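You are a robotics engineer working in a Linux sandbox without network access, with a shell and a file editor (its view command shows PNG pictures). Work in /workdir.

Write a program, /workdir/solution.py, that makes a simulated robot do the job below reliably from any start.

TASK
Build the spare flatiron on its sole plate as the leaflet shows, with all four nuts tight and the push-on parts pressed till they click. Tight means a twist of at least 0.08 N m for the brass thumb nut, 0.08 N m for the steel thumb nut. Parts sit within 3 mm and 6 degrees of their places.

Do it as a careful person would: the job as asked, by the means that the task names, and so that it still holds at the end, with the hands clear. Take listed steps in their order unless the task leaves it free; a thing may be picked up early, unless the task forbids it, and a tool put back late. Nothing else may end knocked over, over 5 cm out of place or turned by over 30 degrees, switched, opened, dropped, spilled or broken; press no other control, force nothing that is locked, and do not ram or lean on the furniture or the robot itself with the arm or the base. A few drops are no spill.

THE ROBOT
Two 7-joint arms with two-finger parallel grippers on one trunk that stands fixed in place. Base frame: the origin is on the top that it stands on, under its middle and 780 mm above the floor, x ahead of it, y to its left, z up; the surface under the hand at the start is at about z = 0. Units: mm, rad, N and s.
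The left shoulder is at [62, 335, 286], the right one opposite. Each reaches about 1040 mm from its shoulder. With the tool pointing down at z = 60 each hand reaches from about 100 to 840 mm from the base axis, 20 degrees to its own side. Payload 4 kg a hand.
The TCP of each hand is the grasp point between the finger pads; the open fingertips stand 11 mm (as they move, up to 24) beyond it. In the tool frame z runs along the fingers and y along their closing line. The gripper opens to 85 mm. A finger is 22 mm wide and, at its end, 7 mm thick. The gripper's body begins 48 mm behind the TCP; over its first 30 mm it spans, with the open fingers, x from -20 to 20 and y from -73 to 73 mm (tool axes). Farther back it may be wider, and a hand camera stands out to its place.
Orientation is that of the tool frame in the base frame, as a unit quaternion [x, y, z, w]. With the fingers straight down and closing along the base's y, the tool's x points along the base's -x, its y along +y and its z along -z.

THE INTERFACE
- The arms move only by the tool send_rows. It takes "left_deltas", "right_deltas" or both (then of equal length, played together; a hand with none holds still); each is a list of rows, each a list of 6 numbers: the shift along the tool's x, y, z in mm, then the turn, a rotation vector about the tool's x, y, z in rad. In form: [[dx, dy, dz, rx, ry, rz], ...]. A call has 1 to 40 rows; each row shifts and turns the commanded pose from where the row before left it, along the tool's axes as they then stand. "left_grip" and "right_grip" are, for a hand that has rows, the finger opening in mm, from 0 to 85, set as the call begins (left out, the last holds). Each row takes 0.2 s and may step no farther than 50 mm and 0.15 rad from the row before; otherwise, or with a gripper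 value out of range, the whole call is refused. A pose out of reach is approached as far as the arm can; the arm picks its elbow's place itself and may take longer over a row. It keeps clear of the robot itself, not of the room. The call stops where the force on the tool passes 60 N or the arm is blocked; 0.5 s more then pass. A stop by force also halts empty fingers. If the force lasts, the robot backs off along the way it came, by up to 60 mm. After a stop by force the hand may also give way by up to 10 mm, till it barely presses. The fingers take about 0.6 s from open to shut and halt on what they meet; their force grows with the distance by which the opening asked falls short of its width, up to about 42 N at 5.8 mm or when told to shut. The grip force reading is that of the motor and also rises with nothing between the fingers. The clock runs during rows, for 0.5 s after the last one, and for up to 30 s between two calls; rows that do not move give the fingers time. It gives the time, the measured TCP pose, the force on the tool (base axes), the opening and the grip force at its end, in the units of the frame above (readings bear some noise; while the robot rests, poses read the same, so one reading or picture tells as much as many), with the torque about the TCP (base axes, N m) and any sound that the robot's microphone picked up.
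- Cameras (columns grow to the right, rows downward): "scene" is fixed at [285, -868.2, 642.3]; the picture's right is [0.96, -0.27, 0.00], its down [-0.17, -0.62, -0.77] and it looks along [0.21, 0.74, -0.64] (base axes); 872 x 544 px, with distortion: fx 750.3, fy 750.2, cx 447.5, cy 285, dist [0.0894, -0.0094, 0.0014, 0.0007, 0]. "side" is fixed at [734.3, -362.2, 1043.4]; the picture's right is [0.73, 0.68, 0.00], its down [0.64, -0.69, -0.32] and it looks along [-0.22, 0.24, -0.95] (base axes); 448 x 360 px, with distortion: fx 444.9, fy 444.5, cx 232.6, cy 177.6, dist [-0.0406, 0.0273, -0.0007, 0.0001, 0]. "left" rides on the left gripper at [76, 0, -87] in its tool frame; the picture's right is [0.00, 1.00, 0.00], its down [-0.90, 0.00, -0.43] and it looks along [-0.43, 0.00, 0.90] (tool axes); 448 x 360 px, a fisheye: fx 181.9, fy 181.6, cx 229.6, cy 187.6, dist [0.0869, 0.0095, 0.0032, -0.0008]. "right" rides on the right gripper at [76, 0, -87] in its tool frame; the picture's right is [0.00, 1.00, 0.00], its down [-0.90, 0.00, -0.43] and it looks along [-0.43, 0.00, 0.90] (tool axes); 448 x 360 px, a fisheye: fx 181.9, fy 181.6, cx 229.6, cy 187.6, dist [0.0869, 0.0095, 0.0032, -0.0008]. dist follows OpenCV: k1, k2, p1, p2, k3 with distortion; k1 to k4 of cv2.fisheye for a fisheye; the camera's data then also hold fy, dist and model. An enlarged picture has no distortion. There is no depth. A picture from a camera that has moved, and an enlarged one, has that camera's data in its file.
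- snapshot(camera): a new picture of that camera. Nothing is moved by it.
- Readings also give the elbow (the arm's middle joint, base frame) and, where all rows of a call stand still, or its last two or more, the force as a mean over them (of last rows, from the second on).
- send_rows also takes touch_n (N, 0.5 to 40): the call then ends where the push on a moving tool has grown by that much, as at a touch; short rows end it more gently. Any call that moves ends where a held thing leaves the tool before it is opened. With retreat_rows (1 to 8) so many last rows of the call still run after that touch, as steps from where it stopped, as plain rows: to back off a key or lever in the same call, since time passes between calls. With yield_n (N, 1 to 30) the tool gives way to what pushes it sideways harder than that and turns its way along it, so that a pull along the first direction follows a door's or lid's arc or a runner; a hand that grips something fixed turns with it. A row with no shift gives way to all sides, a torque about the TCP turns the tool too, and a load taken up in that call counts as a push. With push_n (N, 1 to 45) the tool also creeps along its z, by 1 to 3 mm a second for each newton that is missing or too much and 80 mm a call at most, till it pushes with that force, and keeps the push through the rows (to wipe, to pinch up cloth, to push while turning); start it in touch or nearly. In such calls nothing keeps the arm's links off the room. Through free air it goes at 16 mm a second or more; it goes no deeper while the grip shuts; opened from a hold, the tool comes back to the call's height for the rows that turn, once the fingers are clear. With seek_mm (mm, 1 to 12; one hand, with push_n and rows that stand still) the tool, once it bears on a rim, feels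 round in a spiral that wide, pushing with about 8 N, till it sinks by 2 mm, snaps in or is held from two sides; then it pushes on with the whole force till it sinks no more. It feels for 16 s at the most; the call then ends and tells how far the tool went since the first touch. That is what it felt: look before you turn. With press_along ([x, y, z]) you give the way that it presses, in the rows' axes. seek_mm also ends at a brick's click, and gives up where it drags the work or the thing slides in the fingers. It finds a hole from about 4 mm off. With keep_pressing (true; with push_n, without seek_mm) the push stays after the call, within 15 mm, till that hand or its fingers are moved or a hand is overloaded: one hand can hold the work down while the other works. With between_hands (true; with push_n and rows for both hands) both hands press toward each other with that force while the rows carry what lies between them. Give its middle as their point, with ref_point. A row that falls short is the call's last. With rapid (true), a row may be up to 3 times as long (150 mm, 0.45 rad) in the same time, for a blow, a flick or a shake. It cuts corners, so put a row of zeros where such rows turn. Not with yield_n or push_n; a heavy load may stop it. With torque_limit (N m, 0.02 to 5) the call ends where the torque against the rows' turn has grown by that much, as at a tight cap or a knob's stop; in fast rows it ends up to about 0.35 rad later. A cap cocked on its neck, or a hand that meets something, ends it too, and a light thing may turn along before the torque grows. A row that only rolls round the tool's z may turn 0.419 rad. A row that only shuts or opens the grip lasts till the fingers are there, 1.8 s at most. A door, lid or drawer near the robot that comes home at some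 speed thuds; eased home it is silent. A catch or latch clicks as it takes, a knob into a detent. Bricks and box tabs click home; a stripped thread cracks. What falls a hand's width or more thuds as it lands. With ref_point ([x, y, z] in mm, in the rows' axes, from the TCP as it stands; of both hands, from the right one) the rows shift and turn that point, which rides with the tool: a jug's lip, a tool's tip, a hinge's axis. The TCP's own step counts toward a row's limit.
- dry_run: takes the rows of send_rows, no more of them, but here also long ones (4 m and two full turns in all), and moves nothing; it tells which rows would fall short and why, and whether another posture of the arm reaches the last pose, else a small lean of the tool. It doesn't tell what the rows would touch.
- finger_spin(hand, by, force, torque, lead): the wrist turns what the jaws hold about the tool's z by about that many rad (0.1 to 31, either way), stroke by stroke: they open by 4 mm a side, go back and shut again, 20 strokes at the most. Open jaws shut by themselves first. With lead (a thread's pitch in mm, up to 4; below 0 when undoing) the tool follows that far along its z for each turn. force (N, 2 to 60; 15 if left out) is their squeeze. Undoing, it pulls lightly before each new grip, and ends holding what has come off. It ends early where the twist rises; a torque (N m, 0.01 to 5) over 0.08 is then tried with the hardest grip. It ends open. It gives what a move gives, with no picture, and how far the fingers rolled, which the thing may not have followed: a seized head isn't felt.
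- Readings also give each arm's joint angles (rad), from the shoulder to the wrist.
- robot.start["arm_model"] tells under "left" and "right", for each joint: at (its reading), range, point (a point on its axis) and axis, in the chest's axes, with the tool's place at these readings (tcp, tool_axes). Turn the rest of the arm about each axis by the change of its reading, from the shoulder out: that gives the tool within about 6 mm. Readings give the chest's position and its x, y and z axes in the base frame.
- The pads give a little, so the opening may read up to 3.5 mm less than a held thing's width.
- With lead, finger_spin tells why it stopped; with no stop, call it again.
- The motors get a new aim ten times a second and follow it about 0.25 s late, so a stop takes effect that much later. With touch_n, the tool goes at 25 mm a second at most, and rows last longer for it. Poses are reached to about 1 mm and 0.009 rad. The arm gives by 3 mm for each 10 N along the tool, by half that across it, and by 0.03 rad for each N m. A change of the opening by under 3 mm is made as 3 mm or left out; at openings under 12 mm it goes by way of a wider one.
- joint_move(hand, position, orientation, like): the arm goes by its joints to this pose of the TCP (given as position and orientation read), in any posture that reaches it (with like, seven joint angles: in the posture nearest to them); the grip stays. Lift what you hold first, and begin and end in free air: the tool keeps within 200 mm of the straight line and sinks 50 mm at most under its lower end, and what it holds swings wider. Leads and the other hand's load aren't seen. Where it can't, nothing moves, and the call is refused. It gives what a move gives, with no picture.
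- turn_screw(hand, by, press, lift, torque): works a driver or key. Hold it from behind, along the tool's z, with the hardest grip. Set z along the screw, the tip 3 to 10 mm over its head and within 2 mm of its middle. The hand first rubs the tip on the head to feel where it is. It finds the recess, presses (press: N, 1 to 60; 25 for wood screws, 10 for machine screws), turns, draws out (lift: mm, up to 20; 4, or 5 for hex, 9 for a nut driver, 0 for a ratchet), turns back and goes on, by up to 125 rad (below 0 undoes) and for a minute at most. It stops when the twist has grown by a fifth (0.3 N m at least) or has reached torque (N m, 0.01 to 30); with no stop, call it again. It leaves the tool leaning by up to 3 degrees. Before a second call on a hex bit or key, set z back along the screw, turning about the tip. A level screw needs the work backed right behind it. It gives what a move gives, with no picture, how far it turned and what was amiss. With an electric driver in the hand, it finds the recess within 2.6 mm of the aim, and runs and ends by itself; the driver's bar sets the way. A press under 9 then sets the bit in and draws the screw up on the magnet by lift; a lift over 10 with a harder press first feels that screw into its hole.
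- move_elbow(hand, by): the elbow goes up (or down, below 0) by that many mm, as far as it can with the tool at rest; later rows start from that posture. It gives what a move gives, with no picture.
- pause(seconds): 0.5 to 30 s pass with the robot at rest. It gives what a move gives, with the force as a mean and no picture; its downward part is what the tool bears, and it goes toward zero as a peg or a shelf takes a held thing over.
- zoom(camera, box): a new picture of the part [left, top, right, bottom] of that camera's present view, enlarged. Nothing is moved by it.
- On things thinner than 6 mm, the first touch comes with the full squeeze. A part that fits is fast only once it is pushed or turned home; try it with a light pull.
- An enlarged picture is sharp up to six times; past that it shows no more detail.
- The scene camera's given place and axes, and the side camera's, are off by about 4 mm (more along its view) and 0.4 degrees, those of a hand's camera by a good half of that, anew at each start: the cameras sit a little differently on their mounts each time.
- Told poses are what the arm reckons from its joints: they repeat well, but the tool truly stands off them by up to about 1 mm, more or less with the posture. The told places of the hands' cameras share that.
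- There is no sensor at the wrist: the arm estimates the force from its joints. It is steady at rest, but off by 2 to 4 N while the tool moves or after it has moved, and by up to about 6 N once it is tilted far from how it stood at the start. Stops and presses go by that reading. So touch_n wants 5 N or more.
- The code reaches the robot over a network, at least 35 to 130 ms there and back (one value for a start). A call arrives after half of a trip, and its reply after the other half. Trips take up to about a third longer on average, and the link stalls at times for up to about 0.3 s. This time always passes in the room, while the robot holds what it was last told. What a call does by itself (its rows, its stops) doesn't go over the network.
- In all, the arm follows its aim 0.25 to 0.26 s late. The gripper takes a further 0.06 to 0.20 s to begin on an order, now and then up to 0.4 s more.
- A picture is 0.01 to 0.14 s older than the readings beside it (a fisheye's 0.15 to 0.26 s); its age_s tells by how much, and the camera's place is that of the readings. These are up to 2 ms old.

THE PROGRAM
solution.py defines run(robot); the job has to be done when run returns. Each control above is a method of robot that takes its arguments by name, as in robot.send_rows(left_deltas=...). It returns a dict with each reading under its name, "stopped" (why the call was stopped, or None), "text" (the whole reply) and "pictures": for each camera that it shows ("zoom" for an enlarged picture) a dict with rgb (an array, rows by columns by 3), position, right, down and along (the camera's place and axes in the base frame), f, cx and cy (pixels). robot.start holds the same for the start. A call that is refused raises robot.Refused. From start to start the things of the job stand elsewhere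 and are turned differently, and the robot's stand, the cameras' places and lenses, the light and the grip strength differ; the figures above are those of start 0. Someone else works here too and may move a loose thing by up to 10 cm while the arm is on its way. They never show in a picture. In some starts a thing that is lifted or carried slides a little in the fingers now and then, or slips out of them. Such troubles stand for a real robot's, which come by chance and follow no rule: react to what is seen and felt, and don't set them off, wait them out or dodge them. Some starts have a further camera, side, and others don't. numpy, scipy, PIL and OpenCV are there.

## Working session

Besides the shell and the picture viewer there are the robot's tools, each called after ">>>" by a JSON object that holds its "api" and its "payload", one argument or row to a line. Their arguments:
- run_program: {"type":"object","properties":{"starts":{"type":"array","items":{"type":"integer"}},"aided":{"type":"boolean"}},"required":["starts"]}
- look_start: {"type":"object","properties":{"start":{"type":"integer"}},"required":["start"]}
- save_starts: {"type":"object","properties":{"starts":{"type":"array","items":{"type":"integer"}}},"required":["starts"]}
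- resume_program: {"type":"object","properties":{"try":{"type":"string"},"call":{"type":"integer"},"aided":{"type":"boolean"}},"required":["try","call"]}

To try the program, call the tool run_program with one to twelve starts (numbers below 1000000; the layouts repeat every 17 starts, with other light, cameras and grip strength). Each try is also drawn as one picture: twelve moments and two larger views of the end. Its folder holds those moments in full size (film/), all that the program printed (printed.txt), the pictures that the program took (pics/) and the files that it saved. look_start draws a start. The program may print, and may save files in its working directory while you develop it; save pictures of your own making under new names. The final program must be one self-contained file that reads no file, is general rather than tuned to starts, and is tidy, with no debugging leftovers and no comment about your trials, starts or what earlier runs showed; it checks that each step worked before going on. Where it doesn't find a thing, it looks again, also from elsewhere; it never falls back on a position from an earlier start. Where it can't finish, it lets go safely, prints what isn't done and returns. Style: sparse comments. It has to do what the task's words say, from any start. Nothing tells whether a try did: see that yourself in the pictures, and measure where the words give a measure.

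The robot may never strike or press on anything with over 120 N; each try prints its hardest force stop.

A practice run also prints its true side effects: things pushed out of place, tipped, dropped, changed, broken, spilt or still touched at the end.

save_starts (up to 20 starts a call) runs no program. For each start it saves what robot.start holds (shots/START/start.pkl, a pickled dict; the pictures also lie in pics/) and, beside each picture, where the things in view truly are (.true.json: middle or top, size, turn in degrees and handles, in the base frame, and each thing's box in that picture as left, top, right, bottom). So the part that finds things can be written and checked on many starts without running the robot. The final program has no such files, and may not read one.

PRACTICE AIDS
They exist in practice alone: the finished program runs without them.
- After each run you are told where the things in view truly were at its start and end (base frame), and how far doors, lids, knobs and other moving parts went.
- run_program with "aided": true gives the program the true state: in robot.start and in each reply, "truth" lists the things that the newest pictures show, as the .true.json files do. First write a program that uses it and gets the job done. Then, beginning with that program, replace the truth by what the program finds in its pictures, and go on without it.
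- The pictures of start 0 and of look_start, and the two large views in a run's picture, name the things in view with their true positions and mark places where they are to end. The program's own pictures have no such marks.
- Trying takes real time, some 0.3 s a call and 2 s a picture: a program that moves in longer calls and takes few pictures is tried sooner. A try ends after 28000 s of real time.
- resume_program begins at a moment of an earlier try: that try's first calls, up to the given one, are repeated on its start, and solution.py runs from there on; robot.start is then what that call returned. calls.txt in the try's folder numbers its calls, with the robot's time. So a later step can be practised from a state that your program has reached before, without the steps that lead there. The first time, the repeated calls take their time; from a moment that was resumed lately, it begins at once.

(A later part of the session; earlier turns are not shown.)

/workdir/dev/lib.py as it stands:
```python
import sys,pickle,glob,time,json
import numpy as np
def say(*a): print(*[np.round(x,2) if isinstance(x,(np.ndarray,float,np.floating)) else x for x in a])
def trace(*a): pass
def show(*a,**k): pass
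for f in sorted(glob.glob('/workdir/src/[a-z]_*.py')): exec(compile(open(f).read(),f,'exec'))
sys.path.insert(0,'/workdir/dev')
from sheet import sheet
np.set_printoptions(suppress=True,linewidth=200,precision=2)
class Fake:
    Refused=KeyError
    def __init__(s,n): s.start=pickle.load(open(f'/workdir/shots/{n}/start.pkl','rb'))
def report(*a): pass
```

```bash
cd /workdir && cat src/e_plan.py
```

```text
PITCHES = rad(np.array([0, 12, -12, 23, -23, 33, -33, 39, -39, 45, -45, 51, -51, 56, -56]))
HEADINGS = rad(np.arange(0, 360, 15))
SLACK, GAP = 10, 1.0


def lifted(T, height):
    return moved(T, (0, 0, height))


def backed(T, distance):
    return T @ shift(0, 0, -distance)


def between(A, B, long_way, step):
    """Poses from A to B, two to a row, with the hand's lean and heading changing evenly."""
    leans = [swing(-Z, T[:3, 2]) for T in (A, B)]
    a, b = (heading(S.T @ T[:3, 0]) for S, T in zip(leans, (A, B)))
    d = wrap(b - a)
    d -= long_way * np.copysign(2 * np.pi, d)
    u, v = map(rotvec, leans)
    n = int(max(np.linalg.norm((B - A)[:3, 3]) / step, (abs(d) + np.linalg.norm(v - u)) / 0.135)) + 1
    return np.array([pose(turn(u + t * (v - u)) @ downward(a + t * d), (A + t * (B - A))[:3, 3])
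                     for t in np.linspace(0, 1, 2 * n + 1)])


def arch(heights):
    """The lowest concave line over these heights."""
    out, k = np.array(heights, float), np.arange(len(heights))
    for i in k:
        for j in k[i + 2:]:
            out[i:j] = np.maximum(out[i:j], np.interp(k[i:j], [i, j], [heights[i], heights[j]]))
    return out


def leaning(kind, R, way):
    """Which way is up, in the part's axes, as a hand that points this way lets it go to end turned to R.

    A small part that is stood up may still lean toward a slanted hand, since it drops upright by itself.
    """
    most = 0 if kind.large or R[2, 2] < 0.9 else np.arctan2(kind.size[:2].min(), kind.size[2]) / 2
    return turn(unit(np.cross(way, R[2])), np.clip(angle(-way, R[2]) - 0.5, 0, most)) @ R[2]


class Grasp:
    def __init__(self, body, hold, T, merit):
        self.body, self.hold, self.merit = body, hold, merit
        self.inner = inv(body.pose) @ T
        self.opening = min(hold.width + SLACK, 85)
        self.arm = self.goal = None

    @property
    def spin(self):
        """The turn about a round part's axis that makes like grasps on it the same."""
        if self.body.kind.turns:
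            return np.eye(4)
        way = self.inner[:3, 2]
        return pose(turn(Z, -heading(way if np.hypot(*way[:2]) > 0.02 else self.inner[:3, 1])))

    @property
    def pose(self):
        return self.body.pose @ self.inner

    @property
    def tips(self):
        """The corners of the fingertips, in the part's frame."""
        width = self.hold.width
        return carry(self.inner, [(x, y * width / 2, tip(width)) for x in (PAD_HALF, -PAD_HALF) for y in (1, -1)])


class World:
    """The board, all that is known to stand on or round it, and the ways between."""

    def __init__(self, arms, T):
        self.arms, self.board, self.bodies, self.shunned = arms, Body(BOARD, T), [], []
        hx, hy = BOARD_HALF + [5, 10]
        behind = Shape(500).loft([ring(oblong(260, 150, 1, 1) + [0, hy + 175], -9),
                                  ring(oblong(260, 90, 1, 1) + [0, hy + 235], 310)])
        behind.prism(oblong(150, hy + 200, 1, 1) + [hx + 220, 200], -9, 110)
        behind.prism(oblong(200, 150, 1, 1) + [hx - 50, hy + 220], -9, 110)
        self.behind = Body(Kind('surroundings', behind, []), T)
        post = Kind('arm base', Shape(500).lathe([(58, 0), (58, 340)], n=12), [])
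        self.posts = [Body(post, shift(*arm.shoulder[:2], 0)) for arm in arms]

    @property
    def floors(self):
        """The heights of the table, the board and the rests on it."""
        return self.board.pose[2, 3] + np.array([-BOARD_THICKNESS, 0, SOLE_THICKNESS])

    def floor(self, points, margin=1.2):
        local = carry(inv(self.board.pose), points)
        top = self.board.pose[2, 3]
        return np.where((np.abs(local[..., :2]) < BOARD_HALF + margin).all(-1), top, top - BOARD_THICKNESS)

    def clearance(self, poses, balls, skip=(), cap=8.0, bodies=None):
        """For each pose, how far the balls that ride with it stay from everything."""
        points = carry_all(poses, balls[:, :3]) if balls.ndim == 2 else balls[..., :3]
        radii = np.broadcast_to(balls[..., 3], points.shape[:2])
        gaps = np.full(radii.shape, float(cap))
        for body in [self.board, self.behind, *self.posts, *self.bodies] if bodies is None else bodies:
            if body in skip:
                continue
            if body is self.board:
                gaps = np.minimum(gaps, points[..., 2] - radii - body.pose[2, 3] + BOARD_THICKNESS)
            corners = carry(body.pose, body.shape.corners)
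            near = points[..., 2] - radii < corners[:, 2].max() + cap
            for k in (0, 1):
                near &= (points[..., k] + radii > corners[:, k].min() - cap) & (points[..., k] - radii < corners[:, k].max() + cap)
            if near.any():
                gaps[near] = np.minimum(gaps[near], body.shape.distance(carry(inv(body.pose), points[near])) - radii[near])
        return gaps.min(1)

    def postures(self, arm, poses):
        """The best joint angles for each pose, and their merit (below 0: none will do)."""
        q, room, elbow, wrist = arm.solve(poses)
        merit = np.minimum(room, 0.55) + 0.45 - 0.22 * np.abs(np.tile(SWIVELS, 2)) - 0.12 * (q[..., 5] < 0)
        merit -= np.maximum(0, 0.3 - np.abs(q[..., 5]))
        good = room > 0.09
        links = [wrist[good] + t * (elbow - wrist)[good] for t in (0.2, 0.45, 0.7, 1)] + [(elbow[good] + arm.shoulder) / 2]
        balls = np.concatenate([np.stack(links, 1), np.full((good.sum(), 5, 1), 65.0)], -1)
        good[good] = (self.clearance(None, balls, bodies=[self.behind]) > 0) & (balls[..., 2].min(1) > 170)
        merit = np.where(good, np.maximum(merit, 0.01), -1)
        i, k = np.arange(len(poses)), merit.argmax(1)
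        return q[i, k], merit[i, k], elbow[i, k]

    def shunning(self, arm, poses, reach):
        """For each pose, the penalty for being like ones that were tried before."""
        penalty = np.zeros(len(poses))
        for other, T, weight in self.shunned:
            alike = (np.linalg.norm((poses - T)[:, :3, 3], axis=1) < reach) & (np.sum(poses[:, :3, :3] * T[:3, :3], (1, 2)) > 2.75)
            penalty += weight * alike * (other is arm)
        return penalty

    def perch(self, arm, T):
        """T, shifted level toward or from the shoulder as far as it takes to be well within reach."""
        inward = unit((arm.shoulder - T[:3, 3]) * [1, 1, 0])
        poses = np.array([moved(T, d * inward) for d in (0, 40, -40, 80, -80, 120, -120, 170, -170, 220)])
        return poses[np.minimum(self.postures(arm, poses)[1], 0.6).argmax()]

    def route(self, arm, goal, balls, skip, step):
        """Paths from the hand to the goal, as low as is safe, the likelier first."""
        options = []
        for long_way in (0, 1):
            path = between(arm.aim, goal, long_way, step)
            room = arm.solve(path, SWIVELS[3:6])[1]
            room = room[:, :3] if arm.reading('joint angles')[5] > 0 else room[:, 3:]
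            q7 = arm.solve(path, [0.0])[0][:, 0, 6]
            jumps = np.abs(np.diff(q7)).max() > 2
            options.append((jumps + (room.max(1).min() < 0.05) + 0.5 * long_way, path))
        for _, path in sorted(options, key=lambda o: o[0]):
            raises, lows = np.r_[0:100:10, 100:260:25], (carry_all(path, balls[:, :3])[..., 2] - balls[:, 3]).min(1)
            tight = np.stack([(lows + h < self.floors[1] + 26) | (self.clearance(shift(0, 0, h) @ path, balls, skip, 15) < 14)
                              for h in raises], 1)
            need = np.where(tight, np.r_[raises[1:], raises[-1]], 0).max(1)
            need = np.maximum(need, np.maximum(np.r_[need[1:], 0], np.r_[0, need[:-1]]))
            over = [lifted(T, h) for T, h in zip(path, arch(need))][::2]
            yield over[:1] * (3 if need[0] else 0) + over[1:] + ([over[-1], over[-1], goal] if need[-1] else [])

    def grasps(self, body, wanted, shallow):
        """Ways to pinch the body. For the way the hand points, wanted(hold, way) gives the way that will be up
        when it is let go (both in the part's axes), or None; shallow weighs against fingertips below the part then."""
        R, found = body.pose[:3, :3], []
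        for hold in body.kind.holds:
            if hold.line is None:
                level = unit(np.cross(Z, R[:, 2])) if body.tilt > 0.05 else unit(np.cross(R[:, 2], X))
                lines = [turn(R[:, 2], a) @ level for a in HEADINGS]
            else:
                lines = [R @ hold.line, -R @ hold.line]
            for line in lines:
                if abs(line[2]) > 0.55:
                    continue
                down = unit(line * line[2] - Z)
                ways = [turn(line, a) @ down for a in PITCHES]
                if abs(line @ R[:, 2]) < 0.01 and body.tilt < 0.7:
                    ways = [-R[:, 2]] + [w for w in ways if angle(w, -R[:, 2]) > 0.05]
                for way in ways:
                    up = wanted(hold, way @ R)
                    if up is not None:
                        found += self.pad_places(body, hold, np.c_[np.cross(line, way), line, way], up, shallow)
        return found

    def pad_places(self, body, hold, R, up, shallow):
        """For a hand turned to R, the best depth at each offset along the pads' width."""
        middle = carry(body.pose, hold.middle)
        x, _, z = ((carry(body.pose, hold.patch) - middle) @ R).T
        s, e = np.meshgrid(np.arange(-12, 12.1, 2), np.arange(-2, 14.1, 0.5), indexing='ij')
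        inside = (np.abs(x - s[..., None]) < PAD_HALF - 0.4) & (z < e[..., None] - 0.2)
        n = np.maximum(inside.sum(-1), 1)
        mx, mz = inside @ x / n, inside @ z / n
        cover = np.sqrt(12 * np.maximum(inside @ (x * x + z * z) / n - mx * mx - mz * mz, 0))
        bite = np.minimum(e - mz, PAD_HALF - np.abs(mx - s))
        ends = [(a, side * (hold.width / 2 + b), 0) for a in (-PAD_HALF, 0, PAD_HALF) for side in (1, -1)
                for b in (0, SLACK / 2, SLACK / 2 + PAD_THICK)]
        ends += [(a, side * (hold.width / 2 + SLACK / 2 + 13.7), -5.8) for a in (-7.7, 7.7) for side in (1, -1)]
        ends = middle + (np.stack([s, 0 * s, e], -1)[..., None, :] + ends) @ R.T
        sink = (body.shape.corners @ up).min() - (carry(inv(body.pose), ends) @ up).min(-1)
        good = (ends[..., 2] - self.floor(ends) > GAP).all(-1) & (cover > 3.5) & (bite > 1.1)
        merit = np.minimum(cover, 16) / 4 + np.minimum(bite, 5) / 1.5 - np.abs(s) / 15 - e / 50
        merit = np.where(good, merit - shallow * np.maximum(sink + GAP, 0), -99)
        return [Grasp(body, hold, pose(R, middle + R @ [s[i, j], 0, e[i, j] - tip(hold.width)]), merit[i, j])
                for i, j in enumerate(merit.argmax(1)) if merit[i, j] > 0]

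    def rate(self, arm, poses, grasp, skip=(), lift=0.0):
        """The merit of standing at each pose with the fingers parted (-99: not possible)."""
        merit = self.postures(arm, poses)[1]
        good = merit > 0
        above = np.array([lifted(T, lift) if lift else backed(T, 45) for T in poses[good]]).reshape(-1, 4, 4)
        merit[good] = np.minimum(merit[good], self.postures(arm, above)[1])
        good = merit > 0
        poses, width, free = poses[good], grasp.hold.width, np.zeros(len(poses))
        balls = gripper_balls(grasp.opening, width)
        gaps = [self.clearance(poses, gripper_balls(width, width), [self.board, grasp.body], 5),
                self.clearance(poses, balls[balls[:, 3] > 5], bodies=[self.board]) - 2]
        for back in (0, 4, 10, 20, 35):
            gaps.append(self.clearance(backed(poses, back), balls, [self.board, *skip], 5))
            gaps.append(np.where(self.clearance(backed(poses, back), balls, bodies=[self.board]) > 0.5, 5, 0))
        free[good] = np.min(gaps, 0)
        return np.where(good & (free > 0.6), 4 * merit + 2 * np.sqrt(np.maximum(free, 0)), -99)

    def best_goal(self, arm, grasp, goals, lift):
        """The merit of the best pose among goals(grasp), and that pose."""
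        places, bonus = goals(grasp)
        merits = self.rate(arm, places @ grasp.inner, grasp, [grasp.body], lift) + bonus
        return merits.max(), places[merits.argmax()]

    def choose(self, grasps, goals, active, lift):
        """The best of the grasps, with an arm and a goal; goals(grasp) gives poses of the part and their bonus."""
        options = []
        for arm in self.arms:
            for hold in dict.fromkeys(g.hold for g in grasps):
                same = [g for g in grasps if g.hold is hold]
                poses = np.array([g.pose for g in same])
                for g, T, merit in zip(same, poses, self.rate(arm, poses, same[0]) - self.shunning(arm, poses, 25)):
                    if merit > -50:
                        ease = (arm is active) * (1.2 - 0.35 * apart(arm.aim, T)[1]) - 1.2 * angle(T[:3, 2], -Z)
                        ease += 2.5 * (arm is self.arms[0])
                        options.append((g.merit + merit + ease, arm, g))
        best, seen = (-50, None), {}
        for merit, arm, g in sorted(options, key=lambda o: -o[0]):
            if merit + 8.5 < best[0] or len(seen) > 200:
                break
            key = arm.side, ((g.spin @ g.inner).round(2) + 0.0).tobytes()
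            if key not in seen:
                worth, goal = self.best_goal(arm, g, goals, lift)
                seen[key] = worth, goal @ inv(g.spin)
            if merit + seen[key][0] > best[0]:
                best = merit + seen[key][0], (g, arm, seen[key][1] @ g.spin)
        if best[1] is None:
            return None
        g, g.arm, g.goal = best[1]
        return g
```

```bash
cd /workdir && cat dev/simall.sh && cat /tmp/t9.py && cat dev/hooks.py && nproc && free -m
```

```text
export OMP_NUM_THREADS=1 OPENBLAS_NUM_THREADS=1; cd /workdir
timeout 570 python3 dev/sim.py $(for i in 0 1 2 3 4 5 6 7; do echo $i$1; done) > /tmp/s1.txt 2>&1 & timeout 570 python3 dev/sim.py $(for i in 8 9 10 11 12 13 14 15 16; do echo $i$1; done) > /tmp/s2.txt 2>&1; wait
cat /tmp/s1.txt /tmp/s2.txt | grep -v "is built\|^  File\|^    [~a-z]*[~^.]\|^$" | sed -E "s/\{'dry[^}]*\}//; s/picks.*//" | cut -c1-330
exec(open('/workdir/dev/sim.py').read())
R=Sim(9,0,0); rig=Rig(R); B=Builder(rig); W=B.world; W.board.pose=R.W.board.pose; B.sole.pose=R.sole.pose; B.jig.pose=W.board.pose
W.bodies=B.fixed+[b for b in R.W.bodies[2:] if b.kind not in(ELEMENT,PLATE,BRASS,SPACER,THERMOSTAT)]
b=[b for b in W.bodies if b.kind is SPINDLE][0]; L=inv(W.board.pose)@b.pose; print(carry(L,SPINDLE.middle),L[:3,2],b.middle, 'edge gap',-370-carry(L,SPINDLE.shape.corners)[:,0].max())
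G=W.grasps(b,lambda hold,way:Z,0); print(len(G),Counter(g.hold.width for g in G))
for h in SPINDLE.holds:
    same=[g for g in G if g.hold is h]
    if not same: continue
    P=np.array([g.pose for g in same])
    for arm in rig.arms:
        r=W.rate(arm,P,same[0]); m=W.postures(arm,P)[1]; print(h.width,arm.side,(m>0).sum(),(r>-50).sum(),[ (round(g.merit,1),round(np.degrees(angle(g.pose[:3,2],-Z)))) for g,x in zip(same,r) if x>-50][:20])
    balls=gripper_balls(same[0].opening,h.width)
    for back in (0,4,10,20,35): print(back,np.percentile(W.clearance(backed(P,back),balls,bodies=[W.board]),[10,50,90,100]),np.percentile(W.clearance(backed(P,back),balls,[W.board]),[10,50,90,100]))
for F in rests(SPINDLE): print(F[2], B.plan_move(b,F))
for g in G:
    T=g.pose; c=W.clearance(T[None],balls,bodies=[W.board])[0]
    if W.postures(rig.arms[0],T[None])[1][0]>0:
        d=np.array([W.clearance(T[None],x[None],bodies=[W.board])[0] for x in balls]); print(round(g.merit,1),round(np.degrees(angle(T[:3,2],-Z))),round(c,1),balls[d.argmin()],carry(inv(W.board.pose)@T,balls[d.argmin(),:3]),W.clearance(T[None],balls,[W.board]))
import pickle, time, json, glob, io, base64, traceback
np.set_printoptions(suppress=True, linewidth=220, precision=2)
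DEV = dict(calls=0, t=0.0, t0=time.time(), views=0, log=open('log.txt', 'a'), truth={})
def say(*a):
    print(f"[{DEV['calls']} {DEV['t']:.0f}s]", *[np.round(x, 2) if isinstance(x, (np.ndarray, float, np.floating)) else x for x in a], file=DEV['log'], flush=True)
def trace(name, args, reply):
    DEV['calls'] += 1
    DEV['t'] = reply.get('time_s', DEV['t'])
    if reply.get('truth'): DEV['seen'] = [t for t in DEV.get('seen', []) if all(t['name'] != u['name'] or 'nut' in t['name'] and np.linalg.norm(np.subtract(t['centre'], u['centre'])) > 8 for u in reply['truth'])] + reply['truth']
    for t in reply.get('truth') or []: DEV['truth'].setdefault(t['name'], []).append((DEV['calls'], t['centre'], t['yaw'], t['tilt']))
    short = {k: (f'{len(v)} rows' if 'deltas' in k else v) for k, v in args.items()}
    known = ('left_', 'right_', 'chest', 'time_s', 'text', 'pictures', 'truth', 'stopped')
    extra = {k: v for k, v in reply.items() if not k.startswith(known) and 'joints allow' not in k and 'of its own' not in k}
    side = args.get('hand') or args.get('camera') or ('left' if 'left_deltas' in args else 'right')
    with open('trace.txt', 'a') as f:
        print(DEV['calls'], f"{DEV['t']:.1f} real {time.time() - DEV['t0']:.0f} cpu {time.process_time():.0f}", name, short, '->', reply.get('stopped'),
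              *[reply.get(f'{side}_{k}') for k in ('position', 'contact_force', 'width', 'joint angles', 'elbow')], extra, file=f)
    if name in ('finger_spin',) or 'push_n' in args or reply.get('stopped') and 'as much as was' not in reply['stopped'] or 'sound' in reply['text'] or any(w in reply['text'] for w in ('click', 'leant', 'out of reach', 'heard', 'thud')):
        say('   reply', name, short, '|', (reply.get('stopped') or '')[:90], '|', ' ; '.join(l for l in reply['text'].split('\n') if not l.startswith(known) and 'joints allow' not in l))
class Keep(pickle.Pickler):
    def persistent_id(self, o):
        return self.table.get(id(o))
def dev_table(robot):
    g, t = globals(), {'robot': robot}
    for n, o in list(g.items()):
        if isinstance(o, type) and o.__module__ == Kind.__module__: t[n] = o
        if isinstance(o, Kind):
            t[n] = o; t[n + '.shape'] = o.shape
            for i, h in enumerate(o.holds): t[f'{n}.{i}'] = h
    return t
def dump(o, robot=None):
    b = io.BytesIO(); p = Keep(b); p.table = {id(v): k for k, v in dev_table(robot).items() if v is not None}; p.dump(o)
    return b.getvalue()
def load(f, robot=None):
    t = dev_table(robot); u = pickle.Unpickler(f); u.persistent_load = lambda k: t[k]
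    return u.load()
def show(tag, views, bodies, screens=(), hints=()):
    names = {id(o): n for n, o in globals().items() if isinstance(o, Kind)}
    shapes = {id(o.shape): n for n, o in globals().items() if isinstance(o, Kind)}
    def scr(L): return [(shapes.get(id(s), 'fingers'), T, m) for s, T, m in L]
    rec = dict(tag=tag, call=DEV['calls'], truth=DEV.get('seen'), hints=[(names[id(b.kind)], b.pose) for b in hints], bodies=[(names[id(b.kind)], T) for b, T in bodies if id(b.kind) in names], screens=scr(screens), views=[
        dict(png=cv2.imencode('.png', v.rgb)[1], f=v.f, fy=v.fy, cx=v.cx, cy=v.cy, dist=v.dist, model='fisheye' if v.fisheye else '', camera=v.camera, tool=getattr(v, 'tool', None), subject=getattr(v, 'subject', None), gains=getattr(v, 'gains', None),
             width=getattr(v, 'width', 85), side=getattr(v, 'side', ''), screens=scr(v.screens)) for v in views])
    with open('views.pkl', 'ab') as f: pickle.dump(rec, f)
    say(f"   views #{DEV['views']} {tag}"); DEV['views'] += 1
def checkpoint(tag, builder):
    now, builder.rig.now = builder.rig.now, {k: v for k, v in builder.rig.now.items() if k != 'pictures'}
    open(f"state_{DEV['calls']:04d}_{tag.replace(' ', '_')}.pkl", 'wb').write(dump(builder, builder.rig.robot))
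    builder.rig.now = now
    say('=====', tag, f"real {time.time() - DEV['t0']:.0f} cpu {time.process_time():.0f}")
def resumed(robot):
    if not globals().get('STATE'): return None
    b = load(io.BytesIO(base64.b64decode(STATE)), robot); DEV['calls'] = STATE_CALL
    b.rig.now = {**b.rig.now, **robot.start}
    for arm in b.rig.arms: arm.follow()
    return b
def report(tag, found, leads, views, screens, hints=()):
    line = ''
    for b in found:
        ts = [t for t in DEV.get('seen', []) if true_kind(t) is b.kind]
        t = min(ts, key=lambda t: np.linalg.norm(t['centre'] - b.middle)) if ts else None
        d = np.linalg.norm(t['centre'] - b.middle) if t else 0
        line += f" {b.kind.name.replace(' ', '_')}:{b.score * 100:.0f}/t{np.degrees(b.tilt):.0f}" + (f"!FAR{d:.0f}" if d > 3 else f"!T{t['tilt']}" if t and min(abs(np.degrees(b.tilt) - t['tilt']), abs(180 - np.degrees(b.tilt) - t['tilt'])) > 8 else '')
    say(tag, len(views), line, '| leads', *[f"{b.kind.name.split()[-1 if 'nut' not in b.kind.name else 0]}:{b.score * 100:.0f}" for b in leads if len(views) < 3 or b.kind not in [f.kind for f in found]], f'cpu {time.process_time():.0f}')
    search.options = []
    show(tag, views, [(b, b.pose) for b in found], screens, hints)
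def nut_truth(B, arm, body, last):
    if last and DEV.get('seen'):
        arm.look(body.middle, 20)
        t = min(DEV['seen'], key=lambda t: np.linalg.norm(t['centre'] - body.middle))
        say('  nut truth', t['centre'][2], t['yaw'])
2
               total        used        free      shared  buff/cache   available
Mem:            3984         352        3614          13         257        3632
Swap:              0           0           0
```

```bash
cd /workdir && cat dev/sim.py
```

```text
"""sim.py LAYOUT[:seed[:faults]] ...: whole job on a kinematic robot with truth-based perception and a swept collision check"""
exec(open('/workdir/dev/lib.py').read()); exec(open('/workdir/dev/truth.py').read())
import traceback, os, resource
VERBOSE=os.environ.get('V'); S=None; BLANK=np.zeros((448,448,3),np.uint8)
_say=say
def say(*a):
    if a[0]=='plan': S.plans.append(f"{S.step.split()[0][:5]}{'*' if a[1] else ''}:{a[2][0]}{a[4]:.0f}/{np.degrees(angle(a[6],-Z)):.0f}/m{a[10]:.1f}")
    if VERBOSE or a[0] in('TROUBLE','REFUSED','HIT','FAULT') or 'Traceback' in str(a[0]): _say(f'  [{S.n} {S.step} {S.t:.0f}s]',*a)
def nut_truth(*a): pass
def checkpoint(name,B): S.step=name; S.B=B; S.marks.append((name,S.t))
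class Refused(Exception): pass
class Sim:
    Refused=Refused
    def __init__(s,n,seed,faults):
        global S; S=s
        s.n,s.rng,s.faults,s.t,s.step,s.marks,s.hits,s.calls,s.picks=n,np.random.default_rng(seed),faults,0,'',[],[],Counter(),Counter()
        s.plans=[]; s.start=Fake(n).start; s.now={k:v for k,v in s.start.items() if k!='pictures'}
        rig=Rig(s); s.arms={a.side:a for a in rig.arms}
        global sight_board; sight_board=lambda rig:np.eye(4)
        s.W=W=true_world(rig,shot_truth(n)).world
        s.sole=W.bodies[0]
        KINDS={st.kind.name:st.kind for st in LEAFLET.values()}; f=f'/workdir/dev/seen/{n}.pkl'
        if os.path.exists(f):
            F,L=pickle.load(open(f,'rb')); L=[(KINDS[k],W.board.pose@inv(F)@T,sc) for k,T,sc in L]
            W.bodies=[b for b in W.bodies if b.kind not in(CAP,SLEEVE)]+[Body(k,max([l for l in L if l[0] is k],key=lambda l:l[2])[1]) for k in (CAP,SLEEVE) if any(l[0] is k for l in L)]
            for b in W.bodies[2:]:
                for k,T,sc in L:
                    t=angle(T[:3,2],Z)
                    if k is b.kind and b.tilt>.05 and np.linalg.norm(carry(T,k.middle)-b.middle)<4 and min(abs(t-b.tilt),abs(np.pi-t-b.tilt))<.25: b.pose=pose(T[:3,:3],b.middle-T[:3,:3]@k.middle); break
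        for k in (CAP,SLEEVE):
            if not any(b.kind is k for b in W.bodies):
                b=Body(k,np.eye(4)); W.bodies.append(b); s.scatter(b,carry(W.board.pose,(0,-60,0)),330,min(rests(k),key=lambda R:abs(R[2,2])))
        for b in W.bodies[2:]:
            if b.kind is HANDLE and b.tilt>.5: s.settle(b)
        sight_board=lambda rig:moved(W.board.pose,[*s.rng.normal(0,3,2),0],[0,0,s.rng.normal(0,.01)])
        s.T={k:a.pose for k,a in s.arms.items()}; s.q={k:a.reading('joint angles') for k,a in s.arms.items()}
        s.w={k:85. for k in s.arms}; s.held={k:None for k in s.arms}; s.on={}; s.elbow={k:a.reading('elbow') for k,a in s.arms.items()}
    def settle(s,b): b.pose=resting(b.kind,at_rest(b.kind,b.pose[:3,:3]),np.r_[b.middle[:2],s.W.floor(b.middle)])
    def scatter(s,b,p,span,R):
        for _ in range(500):
            b.pose=pose(turn(Z,s.rng.uniform(0,7))@R,p+[*s.rng.uniform(-span,span,2),0]); s.settle(b)
            loc=carry(inv(s.W.board.pose),b.middle)
            if abs(loc[0])<360 and -150<loc[1]<100 and s.W.clearance(b.pose[None],b.kind.balls,bodies=[o for o in s.W.bodies if o is not b],cap=30)[0]>12: return
        raise RuntimeError('no place')
    def ik(s,side,T,q):
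        Q,room,el,_=(v[0] for v in s.arms[side].solve(T[None],rad(np.arange(-80,81,4))))
        cost=np.abs(Q-q); 
        if abs(q[1])<.35: cost[:,:3]*=.2
        if abs(q[5])<.3: cost[:,[4,6]]*=.2
        c=np.where(room>0,np.square(cost).sum(1)+.02*np.tile(rad(np.arange(-80,81,4)),2)**2,99); k=c.argmin()
        return (Q[k],el[k]) if room[k]>0 and cost[k].max()<1 else None
    def reply(s,stopped=None,**k):
        for side in s.arms:
            s.now.update({f'{side}_position':s.T[side][:3,3].tolist(),f'{side}_orientation':Rotation.from_matrix(s.T[side][:3,:3]).as_quat().tolist(),
              f'{side}_width':s.w[side],f'{side}_joint angles':s.q[side].tolist(),f'{side}_elbow':list(s.elbow[side])})
        return {**s.now,'stopped':stopped,'text':'',**k}
    def dry_run(s,**a):
        s.calls['dry']+=1; s.t+=.15; (key,rows),=a.items(); side=key[:-7]; T,q=s.T[side],s.q[side]
        assert len(rows)<=40
        for r in rows:
            n=int(max(np.linalg.norm(r[:3])/40,np.linalg.norm(r[3:])/.14))+1
            for i in range(1,n+1):
                o=s.ik(side,T@pose(turn(np.array(r[3:])*i/n),np.array(r[:3])*i/n),q)
                if o is None: return {'text':'short'}
                q=o[0]
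            T=T@pose(turn(r[3:]),r[:3])
        return {'text':'ok'}
    def seat(s,b):
        """the leaflet step and true seat that the body is over"""
        for name,st in LEAFLET.items():
            if st.kind is b.kind and (not st.host or st.host in s.on) and s.on.get(name,b) is b:
                F=(s.on[st.host] if st.host else s.sole).pose@st.seat
                if np.linalg.norm((F-b.pose)[:2,3])<2.5 and b.tilt<.06: return name,st,F
    def check(s,side,poses,widths,what):
        h=s.held[side]; poses=np.array(poses); widths=np.round(np.array(widths)/2)*2; others=[b for b in s.W.bodies if not h or b is not h[0]]
        for w in set(widths):
            P=poses[widths==w]; B=gripper_balls(w,w)
            for b in [s.W.board,s.W.behind]+others:
                if b is not s.W.board and b is not s.W.behind and np.linalg.norm(P[:,:3,3]-b.middle,axis=1).min()>b.kind.radius+330: continue
                c=s.W.clearance(P,B,bodies=[b],cap=1); own=np.linalg.norm(P[c.argmin(),:3,3]-b.middle)<b.kind.radius+22 and b.kind is getattr(LEAFLET.get(s.step),'kind',0)
                if c.min()<(-2.5 if own else -.6): s.hit(f'{side} hand w{w:.0f} vs {b.kind.name} {c.min():.1f} at {P[c.argmin(),:3,3].round()} tool {P[c.argmin(),:3,2].round(1)}')
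        if h:
            b=h[0]; P=poses@inv(h[1]); keep=b.pose; pts=thinned(b.shape.skin[:,:3],400); pts=np.c_[pts,0*pts[:,0]]
            free=[]
            for T in P: b.pose=T; free.append(not s.seat(b))
            b.pose=keep; P=P[free]
            for o in [s.W.board,s.W.behind]+others if len(P) else []:
                c=s.W.clearance(P,pts,bodies=[o],cap=1)
                if c.min()<-1.5 and np.linalg.norm((P[c.argmin()]-h[2])[:2,3])>2: s.hit(f'{b.kind.name} vs {o.kind.name} {c.min():.1f} {what}')
    def hit(s,m):
        if not s.hits or s.hits[-1].split()[:5]!=m.split()[:5]: say('HIT',m,[f.name for f in traceback.extract_stack() if '/src/' in f.filename][-5:-2])
        s.hits.append(m)
    def shut(s,side,goal):
        T=s.T[side]
        if s.held[side]:
            if goal>s.w[side]:
                b=s.held[side][0]; s.held[side]=None; s.release(b); s.w[side]=goal
            return
        s.w[side],old=goal,s.w[side]
        if goal>=old: return
        for b in s.W.bodies[2:]:
            p=carry(inv(T)@b.pose,np.vstack([b.shape.skin[:,:3],b.shape.corners])); p=p[(np.abs(p[:,0])<11)&(p[:,2]<tip(min(85,max(goal,12))))&(p[:,2]>-15)&(np.abs(p[:,1])<old/2+1)]
            if len(p) and np.ptp(p[:,1])>goal:
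                w=np.ptp(p[:,1]); p=p[p[:,2]<tip(w)]
                if not len(p): continue
                s.w[side]=w=np.ptp(p[:,1])
                if b.kind.fit=='screw' and b in s.on.values(): s.nut=b; return
                b.pose=moved(b.pose,-T[:3,1]*(p[:,1].max()+p[:,1].min())/2)
                s.held[side]=(b,inv(b.pose)@T,b.pose); s.on={k:v for k,v in s.on.items() if v is not b}; s.picks[s.step]+=1; return
    def release(s,b):
        o=s.seat(b)
        if o and (b.pose-o[2])[2,3]<o[1].rise+1:
            s.on[o[0]]=b; yaw=heading(b.pose[:3,0]); b.pose=pose(turn(Z,yaw),o[2][:3,3]+[0,0,5.3*(b.kind.fit=='screw')])
        else:
            gap=carry(b.pose,b.shape.corners)[:,2].min()-9
            if gap>6: say('HIT',f'{b.kind.name} let go {gap:.0f} over the board'); s.hits.append('drop')
            s.settle(b)
    def send_rows(s,touch_n=None,**a):
        s.calls['rows']+=1
        side='left' if 'left_deltas' in a else 'right'; rows=a[f'{side}_deltas']; T=s.T[side]; stopped=None
        if not 0<len(rows)<=40: raise Refused('rows')
        for r in rows:
            if np.linalg.norm(r[:3])>50 or np.linalg.norm(r[3:])>(.419 if not any(r[:5]) else .15): raise Refused(f'step {r}')
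        w0=s.w[side]; s.nut=None if a.get(f'{side}_grip',0)>w0 else getattr(s,'nut',None)
        if f'{side}_grip' in a: s.shut(side,a[f'{side}_grip'])
        poses,widths,k=[T],[w0],0; s.t+=.65
        for r in rows:
            r=np.array(r); n=int(max(np.linalg.norm(r[:3])/(.5 if touch_n else 4),np.linalg.norm(r[3:])/.05))+1; A=T; s.t+=max(.2,np.linalg.norm(r[:3])/25*bool(touch_n))
            if r.any():
                o=s.ik(side,A@pose(turn(r[3:]),r[:3]),s.q[side])
                if o is None: say('HIT','fell short',[f.name for f in traceback.extract_stack() if '/src/' in f.filename][-5:-2]); s.hits.append('short'); break
                s.q[side],s.elbow[side]=o
            h=s.held[side]
            for i in range(1,n+1):
                T=A@pose(turn(r[3:]*i/n),r[:3]*i/n); poses.append(T); widths.append(w0+(s.w[side]-w0)*np.clip((k+i/n-1)/3,0,1))
                if h: h[0].pose=T@inv(h[1])
                if touch_n and T[2,3]<poses[-2][2,3]:
                    if h:
                        o=s.seat(h[0]); c=carry(h[0].pose,h[0].shape.corners)
                        if o and (h[0].pose-o[2])[2,3]<{'screw':5.3,'push':1,'loose':0}[h[0].kind.fit] or (c[:,2]-s.W.floor(c,0)).min()<0 or s.W.clearance(T[None],gripper_balls(round(s.w[side]),round(s.w[side])),bodies=[s.W.board])[0]<0: stopped='touch'
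                    elif s.w[side]<3 and s.W.clearance(T[None],gripper_balls(0,0),bodies=s.W.bodies)[0]<0: stopped='touch'
                if stopped: break
            if s.nut is not None and r[5]>0:
                F=s.seat(s.nut)[2]; s.nut.pose[2,3]=max(F[2,3],s.nut.pose[2,3]-r[5]/2/np.pi*.8); s.nut.turns=getattr(s.nut,'turns',0)+r[5]/2/np.pi
            k+=1
            if h and not stopped and np.linalg.norm(r[:3])>10 and s.rng.random()<.006*s.faults:
                say('FAULT','drop',h[0].kind.name); s.check(side,poses,widths,''); poses,widths=[T],widths[-1:]; s.held[side]=None; s.w[side]=0; stopped='the held thing left the tool'
                R=rests(h[0].kind); s.scatter(h[0],h[0].middle,60+h[0].kind.radius,R[s.rng.integers(len(R))])
            if stopped: break
        s.T[side]=T; s.check(side,poses,[s.w[side]]*len(poses) if s.held[side] else widths,'')
        if not s.held[side] and len(rows)>6 and s.rng.random()<.02*s.faults and T[2,3]>60:
            bs=[b for b in s.W.bodies[2:] if b.kind is getattr(LEAFLET.get(s.step),'kind',0) and b not in s.on.values()]
            if bs:
                b=min(bs,key=lambda b:np.linalg.norm(b.middle-T[:3,3])); say('FAULT','moved',b.kind.name); s.scatter(b,b.middle,70,at_rest(b.kind,b.pose[:3,:3]))
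        return s.reply(stopped)
    def joint_move(s,hand,position,orientation,like=None):
        s.calls['joint']+=1; T=pose(Rotation.from_quat(orientation).as_matrix(),position); s.t+=4
        Q,room,el,_=(v[0] for v in s.arms[hand].solve(T[None]))
        if room.max()<=0: raise Refused('reach')
        k=np.where(room>0,np.abs(Q-(s.q[hand] if like is None else like)).sum(1),99).argmin()
        s.T[hand],s.q[hand],s.elbow[hand]=T,Q[k],el[k]
        if s.held[hand]: s.held[hand][0].pose=T@inv(s.held[hand][1])
        return s.reply()
    def move_elbow(s,hand,by):
        s.t+=2; Q,room,el,_=(v[0] for v in s.arms[hand].solve(s.T[hand][None]))
        k=np.where((room>0)&(Q[:,5]*s.q[hand][5]>0)&(np.abs(Q-s.q[hand])[:,4:].max(1)<2.5),el[:,2],0).argmax()
        if room[k]>0: s.q[hand],s.elbow[hand]=Q[k],el[k]
        return s.reply()
    def zoom(s,camera,box):
        s.calls['zoom']+=1; s.t+=.15; L=s.start['pictures'][camera]; C=s.T[camera]@MOUNT
        assert box[2]>box[0] and box[3]>box[1]
        u=(np.array([(box[0],box[1]),(box[2],box[1]),(box[0],box[3]),(box[2],box[3]),((box[0]+box[2])/2,(box[1]+box[3])/2)],float)-[L['cx'],L['cy']])/L['f']
        r=np.linalg.norm(u,axis=1,keepdims=True)+1e-9; a=r/(1+.087*r*r); p=u/r*np.tan(np.minimum(a,1.3))
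        f=448/np.ptp(p[:4],axis=0).max(); m=(p[:4].min(0)+p[:4].max(0))/2
        return {'pictures':{'zoom':dict(rgb=BLANK,f=f,cx=224-f*m[0],cy=224-f*m[1],position=C[:3,3],right=C[:3,0],down=C[:3,1],along=C[:3,2])},'text':'','stopped':None}
def truth_near(shape,T,views,reach):
    F=np.eye(4)
    if views and views[0].camera is views[0].__dict__.get('mount_of',MOUNT): F=inv(S.T[views[0].side])
    mid=np.mean(shape.bounds,0); out=[]
    for b in [S.W.board]+S.W.bodies:
        if b.shape is shape:
            P=F@b.pose
            if b.kind.turns==0: R=swing(T[:3,2],P[:3,2])@T[:3,:3]; P=pose(R,P[:3,3])
            if b.kind.turns==2 and P[:3,0]@T[:3,0]<0: P=P@pose(turn(Z,np.pi))
            d=np.linalg.norm(carry(P,thinned(shape.corners,20))-carry(T,thinned(shape.corners,20)),axis=1).mean()
            scr=[(o.shape,F@o.pose,0) for o in S.W.bodies if o is not b] if b is not S.W.board else []
            if d<reach and sum(len(visible_edges(shape,P,v,scr)[0]) for v in views)>10: out.append((d,P))
    return min(out,key=lambda o:o[0])[1] if out else None
def noisy(T,k=1): return moved(T,S.rng.normal(0,.2*k,3))
def fit(shape,T,views,reaches,spread,axes=None,screens=(),pivot=None,start=None):
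    P=truth_near(shape,T,views,1.5*reaches[0]); return T if P is None else noisy(P)
def support(shape,T,views,screens=(),reach=.5): return .8 if truth_near(shape,T,views,1.5) is not None else .1
def refined(body,views,screens,floors,reach): return fit(body.shape,body.pose,views,(reach,),0)
def judged(kind,T,views,screens):
    b=Body(kind,T); b.score=b.evidence=.75 if truth_near(kind.shape,T,views,1.5) is not None else .2; return b
def balance(*a): return np.ones(3)
def slid(body,views): return body.pose
def upside_down(body,views): return False if any(abs(unit(v.eye-body.middle)@body.pose[:3,2])>.45 for v in views) else None
def search(views,world,kinds,region,hints=(),focus=(),bar=LIKELY):
    found=[]
    for b in S.W.bodies[2:]:
        p=carry(inv(world.board.pose),b.middle)[:2]
        if b.kind in kinds and not(focus and b.kind.large) and (p>region[0]).all() and (p<region[1]).all() and len(showing(views,b.middle,0))>1 and not any(h and h[0] is b for h in S.held.values()):
            n=Body(b.kind,noisy(b.pose,1 if focus else 3)); n.score=n.evidence=.75
            if all(overlap(n,o)<=.1 for o in world.bodies): found.append(n)
    return found,[]
Arm.calibrate=lambda s:True
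def _press(arm,forces):
    S.t+=1.3*len(forces)
    if S.rng.random()<(.5 if len(forces)<4 else .9): arm.rig.clicks+=1
Arm.press=_press
for a in sys.argv[1:] if sys.argv[0].endswith("sim.py") else []:
    n,seed,faults=(list(map(int,a.split(':')))+[0,0])[:3]; t0=time.process_time()
    robot=Sim(n,seed,faults); run(robot)
    print(a,f'on {len(S.on)} sim {S.t:.0f}s cpu {time.process_time()-t0:.0f}s mem {resource.getrusage(0).ru_maxrss//1024}',dict(S.calls),'hits',len(S.hits),'picks',{k:v for k,v in S.picks.items() if v>1},'turns',[round(float(getattr(b,'turns',0)),1) for b in S.on.values() if b.kind.fit=='screw'],flush=True)
    if os.environ.get('P'): print('    ',*[p for p in S.plans if '*' not in p or '/0/' not in p or float(p.split('/m')[1])<3.5])
```

```bash
cd /workdir && cat src/g_scout.py
```

```text
class Mover:
    """Takes the hands about, one at a time; held is the grasp in the active one."""

    def __init__(self, rig, world):
        self.rig, self.world, self.active, self.held = rig, world, None, None

    def park(self, arm):
        side = np.sign(arm.shoulder[1])
        T = pose(downward(side * 0.4), arm.shoulder + [290, side * 120, 65])
        if apart(arm.aim, T)[0] > 20:
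            self.travel(arm, T)

    def take_over(self, arm):
        if arm is not self.active:
            for other in self.rig.arms:
                if other is not arm:
                    self.park(other)
            self.active = arm

    def outline(self, *widths):
        """Balls that fill the hand at these openings and between them, and what it holds."""
        low, high = (4 * round(f(widths) / 4) for f in (min, max))
        balls = [gripper_balls(width, width) for width in {low, (low + high) / 2, high}]
        if self.held:
            points = carry(inv(self.held.inner), self.held.body.kind.balls[:, :3])
            balls.append(np.c_[points, np.ones(len(points))])
        return np.vstack(balls)

    @property
    def load(self):
        return [self.held.body] if self.held else []

    def travel(self, arm, goal, grip=None, still=0):
        """Takes the hand to the goal: straight if that is near and free, else over whatever lies between."""
        balls = self.outline(arm.width, arm.width if grip is None else grip)
        options = dict(grip=grip, step=24 if self.held else 45, still=still)
        self.mind_elbow(arm)
        length, twist = apart(arm.aim, goal)
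        if length < 140 and twist < 0.45:
            if self.world.clearance(between(arm.aim, goal, 0, 8), balls, self.load).min() > 4 and arm.can_follow([goal]):
                return self.go(arm, goal, **options)
        if grip is not None and abs(grip - arm.width) > 3:
            raised = np.array([lifted(arm.aim, h) for h in range(0, 150, 10)])
            k = np.argmax(self.world.clearance(raised, balls) > 4)
            if k:
                self.go(arm, raised[k], step=20)
        posture = self.world.postures(arm, goal[None])[0][0]
        change = np.abs(posture - arm.reading('joint angles'))
        if abs(posture[1]) < 0.3:
            change[:3] *= 0.4
        ways = [self.glide, self.leap] if self.held or change.max() < 1.0 else [self.leap, self.glide]
        if not any(way(arm, goal, balls, **options) for way in ways):
            self.world.shunned.append((arm, goal, 3))
            raise NoWay('the arm found no way')

    def glide(self, arm, goal, balls, **options):
        for path in self.world.route(arm, goal, balls, self.load, options['step']):
            if arm.can_follow(path):
                self.go(arm, *path, **options)
                return True
        return False

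    def leap(self, arm, goal, balls, still, **options):
        """Goes up, across by the joints, and down again."""
        height = 60 + max(carry(b.pose, b.shape.corners)[:, 2].max() for b in self.world.bodies if b not in self.load)
        start, end = (self.world.perch(arm, lifted(T, max(0, height - (carry(T, balls[:, :3])[:, 2] - balls[:, 3]).min())))
                      for T in (arm.aim, goal))
        return (self.glide(arm, start, balls, **options)
                and arm.swing_to(end, self.world.postures(arm, goal[None])[0][0])
                and self.glide(arm, goal, balls, still=still, **options))

    def mind_elbow(self, arm):
        arm.raise_elbow(self.world.postures(arm, arm.aim[None])[2][0, 2])

    def holding(self):
        return self.held is not None and self.active.width > max(self.held.hold.width - 9, self.held.hold.width / 2)

    def go(self, arm, *poses, **options):
        reply = arm.move(*poses, **options)
        if self.held and not self.holding():
            raise Trouble('the part left the fingers')
        if reply['stopped'] or apart(arm.pose, poses[-1])[0] > 6:
            raise Trouble(reply['stopped'] or 'the hand fell short')

    def vantage(self, arm, hover, offsets, width):
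        """Of the poses at these offsets (hand's axes) from the hover, those that the hand can take."""
        poses = np.array([lifted(T, max(0, hover[2, 3] - T[2, 3])) for T in (hover @ shift(*o) for o in offsets)])
        free = self.world.clearance(poses, self.outline(width), self.load)
        return poses[(self.world.postures(arm, poses)[1] > 0) & (free > 5)]


class Scout(Mover):
    """Keeps track of the board with its jig, the iron as far as it is built, and the loose parts."""

    def __init__(self, rig):
        super().__init__(rig, World(rig.arms, sight_board(rig)))
        self.sole, self.jig = Body(SOLE, self.world.board.pose @ SOLE_PLACE), Body(JIG, self.world.board.pose)
        self.iron, self.leads, self.gains, self.surveys, self.misses = [self.sole], [], np.ones(3), 0, []
        self.world.bodies = self.fixed

    def prepare(self):
        """Calibrates each hand's camera, over the board if the fingers do not stand out where the hand is."""
        for arm in self.rig.arms:
            if not arm.calibrate():
                self.take_over(arm)
                self.travel(arm, pose(downward(0), carry(self.world.board.pose, (0, -30, 220))))
                if not arm.calibrate():
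                    raise Hopeless(f'the {arm.side} camera does not show the fingers')

    @property
    def fixed(self):
        return [self.jig, *self.iron]

    @property
    def loose(self):
        return [body for body in self.world.bodies if body not in self.fixed]

    def screens(self, *but):
        return [(BOARD.shape, self.world.board.pose, -1)] + [(b.shape, b.pose, 0.3) for b in self.world.bodies if b not in but]

    def look(self, arm, point, radius):
        view = arm.look(point, radius)
        if view:
            view.gains = self.gains
        return [view] if view else []

    def plan_stereo(self, point, distance, axis):
        """An arm and two poses that show the point from well apart, and from along the axis; rather ones not yet tried."""
        leans = [turn(turn(Z, a) @ X, tilt) for tilt in (0.15, 0.35, 0.55) for a in HEADINGS[::2]]
        poses = np.array([pose(L @ downward(a), point) for L in leans for a in HEADINGS[::2]]) @ shift(-20, 0, -distance)
        rays = unit((poses @ MOUNT)[:, :3, 3] - point)
        sight = np.concatenate([point + rays[:, None] * np.arange(30, 150, 10)[:, None], np.full((len(rays), 12, 1), 12)], -1)
        worth = self.world.clearance(None, sight, cap=0) / 5 - 3 * np.arccos(rays[:, 2]) ** 2
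        worth += 6 * np.minimum(np.abs(rays @ axis), 0.62) - 99 * (self.world.clearance(poses, gripper_balls(85, 0), cap=20) < 15)
        pairs = 6 * np.minimum(np.arccos(np.clip(rays @ rays.T, -1, 1)), 0.8)
        pairs -= 0.5 * np.arccos(np.clip(poses[:, :3, 0] @ poses[:, :3, 0].T, -1, 1))
        options = []
        for arm in self.rig.arms:
            merit = self.world.postures(arm, poses)[1]
            merit = np.where(merit > 0, merit, -99) + worth - self.world.shunning(arm, poses, 0.4 * distance)
            way = np.array([0.3 * twist + length / 500 for length, twist in (apart(arm.aim, T) for T in poses)])
            total = pairs + merit + (merit - way)[:, None] + 0.6 * (arm is self.active) + 0.6 * (arm is self.rig.arms[0])
            options.append((total.max(), arm, poses[list(np.unravel_index(total.argmax(), total.shape))]))
        return max(options, key=lambda o: o[0])

    def stereo(self, point, radius, distance, axis=(0, 0, 0)):
        """Two enlarged pictures of the place, or none."""
        for _ in range(4):
            merit, arm, poses = self.plan_stereo(point, distance, axis)
            if merit < -50:
                distance += 40
                continue
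            self.take_over(arm)
            try:
                views = []
                for T in poses:
                    self.travel(arm, T, grip=85, still=3)
                    views += self.look(arm, point, radius)
                    self.world.shunned.append((arm, T, 0.7))
                return views
            except NoWay:
                continue
        return []

    def survey(self):
        """Looks over the board and round it; each time with other, and more, views."""
        world, views, more = self.world, [], min(self.surveys, 2)
        self.surveys += 1
        low, high = -BOARD_HALF - [70 + 50 * more, 65], BOARD_HALF + [70 + 50 * more, 20]
        for i, x in enumerate(np.linspace(low[0] + 110, high[0] - 110, 4 + more)):
            for y in np.linspace(high[1] - 110 + 25 * more, low[1] + 115 - 25 * more, 2 + (more > 0))[::(-1) ** i]:
                views += self.stereo(carry(world.board.pose, (x, y, 0)), 125, 235)
        fits = [fit(BOARD.shape, T, views, (20, 14, 10, 7, 4, 3, 2, 1, 1), [20, 20, 0.3, 1e-4, 1e-4, 0.03])
                for T in [world.board.pose, self.sole.pose @ inv(SOLE_PLACE)][:self.surveys]]
        score, T = max(((support(BOARD.shape, T, views), T) for T in fits), key=lambda f: f[0])
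        if score < 0.3:
            raise Trouble('the board is not where it was')
        self.displace([world.board, self.jig] + [world.behind, self.sole] * (self.surveys == 1), T @ inv(world.board.pose))
        self.gains = balance(views, T)
        for view in views:
            view.gains = self.gains
        say('survey', T[:3, 3], np.degrees(heading(T[:3, 0])), support(BOARD.shape, T, views), support(SOLE.shape, self.sole.pose, views), self.gains * 255)  #dev
        world.bodies, self.leads = self.fixed, []
        self.review(views, (low, high), self.lacking(self.fixed))

    @staticmethod
    def displace(bodies, change):
        for body in bodies:
            body.pose = change @ body.pose

    @staticmethod
    def lacking(bodies):
        return list(Counter(step.kind for step in LEAFLET.values()) - Counter(body.kind for body in bodies))

    def square(self, point, half):
        middle = carry(inv(self.world.board.pose), point)[:2]
        return middle - half, middle + half

    def forget(self, bodies):
        self.world.bodies, self.leads = ([b for b in known if b not in bodies] for known in (self.world.bodies, self.leads))

    def review(self, views, region, kinds, hints=(), focus=(), bar=LIKELY):
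        """Adds the parts of these kinds that the views show."""
        found, leads = search(views, self.world, list(dict.fromkeys(kinds)), region, hints, focus, bar)
        self.world.bodies += found
        self.leads += [] if focus else leads
        for body in found:
            body.sure = body.kind.large
        report('close' if focus else 'review', found, leads, views, self.screens(*found), hints)  #dev
        return found

    def look_round(self, point, kind, hints=()):
        """Renews what is known to lie within a hand's length of the point, seeking this kind of part and all lost ones."""
        views = self.stereo(point, 140, 230)
        if len(views) < 2:
            return
        hints = list(hints)
        for body in self.loose + self.leads:
            if np.linalg.norm(body.middle - point) < 125 and len(showing(views, body.middle, 5)) == 2:
                screens = self.screens(body)
                if body.kind is kind or body in self.loose and GONE > judged(
                        body.kind, refined(body, views, screens, self.world.floors, 3), views, screens).score:
                    hints.append(body)
        self.forget(hints)
        self.review(views, self.square(point, 135), [kind, *self.lacking(self.world.bodies)], hints)
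        for body in hints:
            body.sure = False
            self.leads += [body] * all(overlap(body, other) < 0.1 for other in self.loose + self.leads if other.kind is body.kind)

    def examine(self, body, bar):
        """Makes sure from close by what lies where the body was seen, and which way round; tells whether it is such a part."""
        point, lying = body.middle, body.kind.socket and abs(body.pose[2, 2]) < 0.7
        views = self.stereo(point, 50, 97, body.pose[:3, 2] * bool(lying))
        rivals = [b for b in self.loose + self.leads
                  if not b.sure and (np.linalg.norm(b.middle - point) < 12 or overlap(b, body) > 0.1)]
        self.forget(rivals)
        if len(views) < 2:
            return False
        others = [] if body.handled else self.lacking(b for b in self.world.bodies if b.sure or b in self.fixed)
        found = self.review(views, self.square(point, 45), [body.kind, *others], rivals, [point], bar)
        for part in [part for part in found if np.linalg.norm(part.middle - point) < 20]:
            wrong = upside_down(part, views) if part.kind.socket else part.kind is SPACER and part.tilt > np.pi / 2
            part.sure = wrong is not None
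            if wrong:
                part.pose = flipped(part.kind, part.pose)
        return any(part.kind is body.kind for part in found)

    def missed(self, body):
        return sum(np.linalg.norm(body.middle - point) < 12 for point in self.misses)

    def find(self, kind, seat, near):
        """A loose part of this kind, as seen from close by: one at the seat, or else rather one near the given point."""
        def at_seat(b):
            return b in self.loose and np.linalg.norm((b.middle - seat)[:2]) < 6

        for k, renew in enumerate([None, self.survey, partial(self.look_round, self.sole.middle, kind), self.survey, self.survey]):
            if renew:
                renew()
            for _ in range(8):
                options = [b for b in self.loose + self.leads if b.kind is kind and (b.sure or at_seat(b) or self.missed(b) < k + 2)]
                if not options:
                    break
                body = max(options, key=lambda b: (at_seat(b), b.sure, b in self.loose, b.score - 0.1 * self.missed(b)
                                                   + 0.1 * (np.linalg.norm(b.middle - near) < 90)))
                if body.sure:
                    return body
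                known = body in self.loose
                if kind.large or not self.examine(body, LIKELY - 0.02 * k):
                    self.forget([body])
                    self.misses.append(body.middle)
                    if known or kind.large:
                        self.look_round(body.middle, kind, [body])
        raise Hopeless(f'no {kind.name} is to be seen')


def sight_board(rig):
    """The board's rough pose, from all cameras; the hands draw aside if it does not show."""
    pictures = rig.robot.start['pictures']
    for _ in range(3):
        T = find_board([View(picture, told_camera(picture)) for picture in pictures.values()])
        if T is not None:
            return T
        for arm in rig.arms:
            arm.move(moved(arm.aim, (0, 60 * np.sign(arm.shoulder[1]), 40)), still=3)
        pictures = {name: rig.call('snapshot', camera=name)['pictures'][name] for name in pictures}
    raise Hopeless('the board is not to be seen')
```

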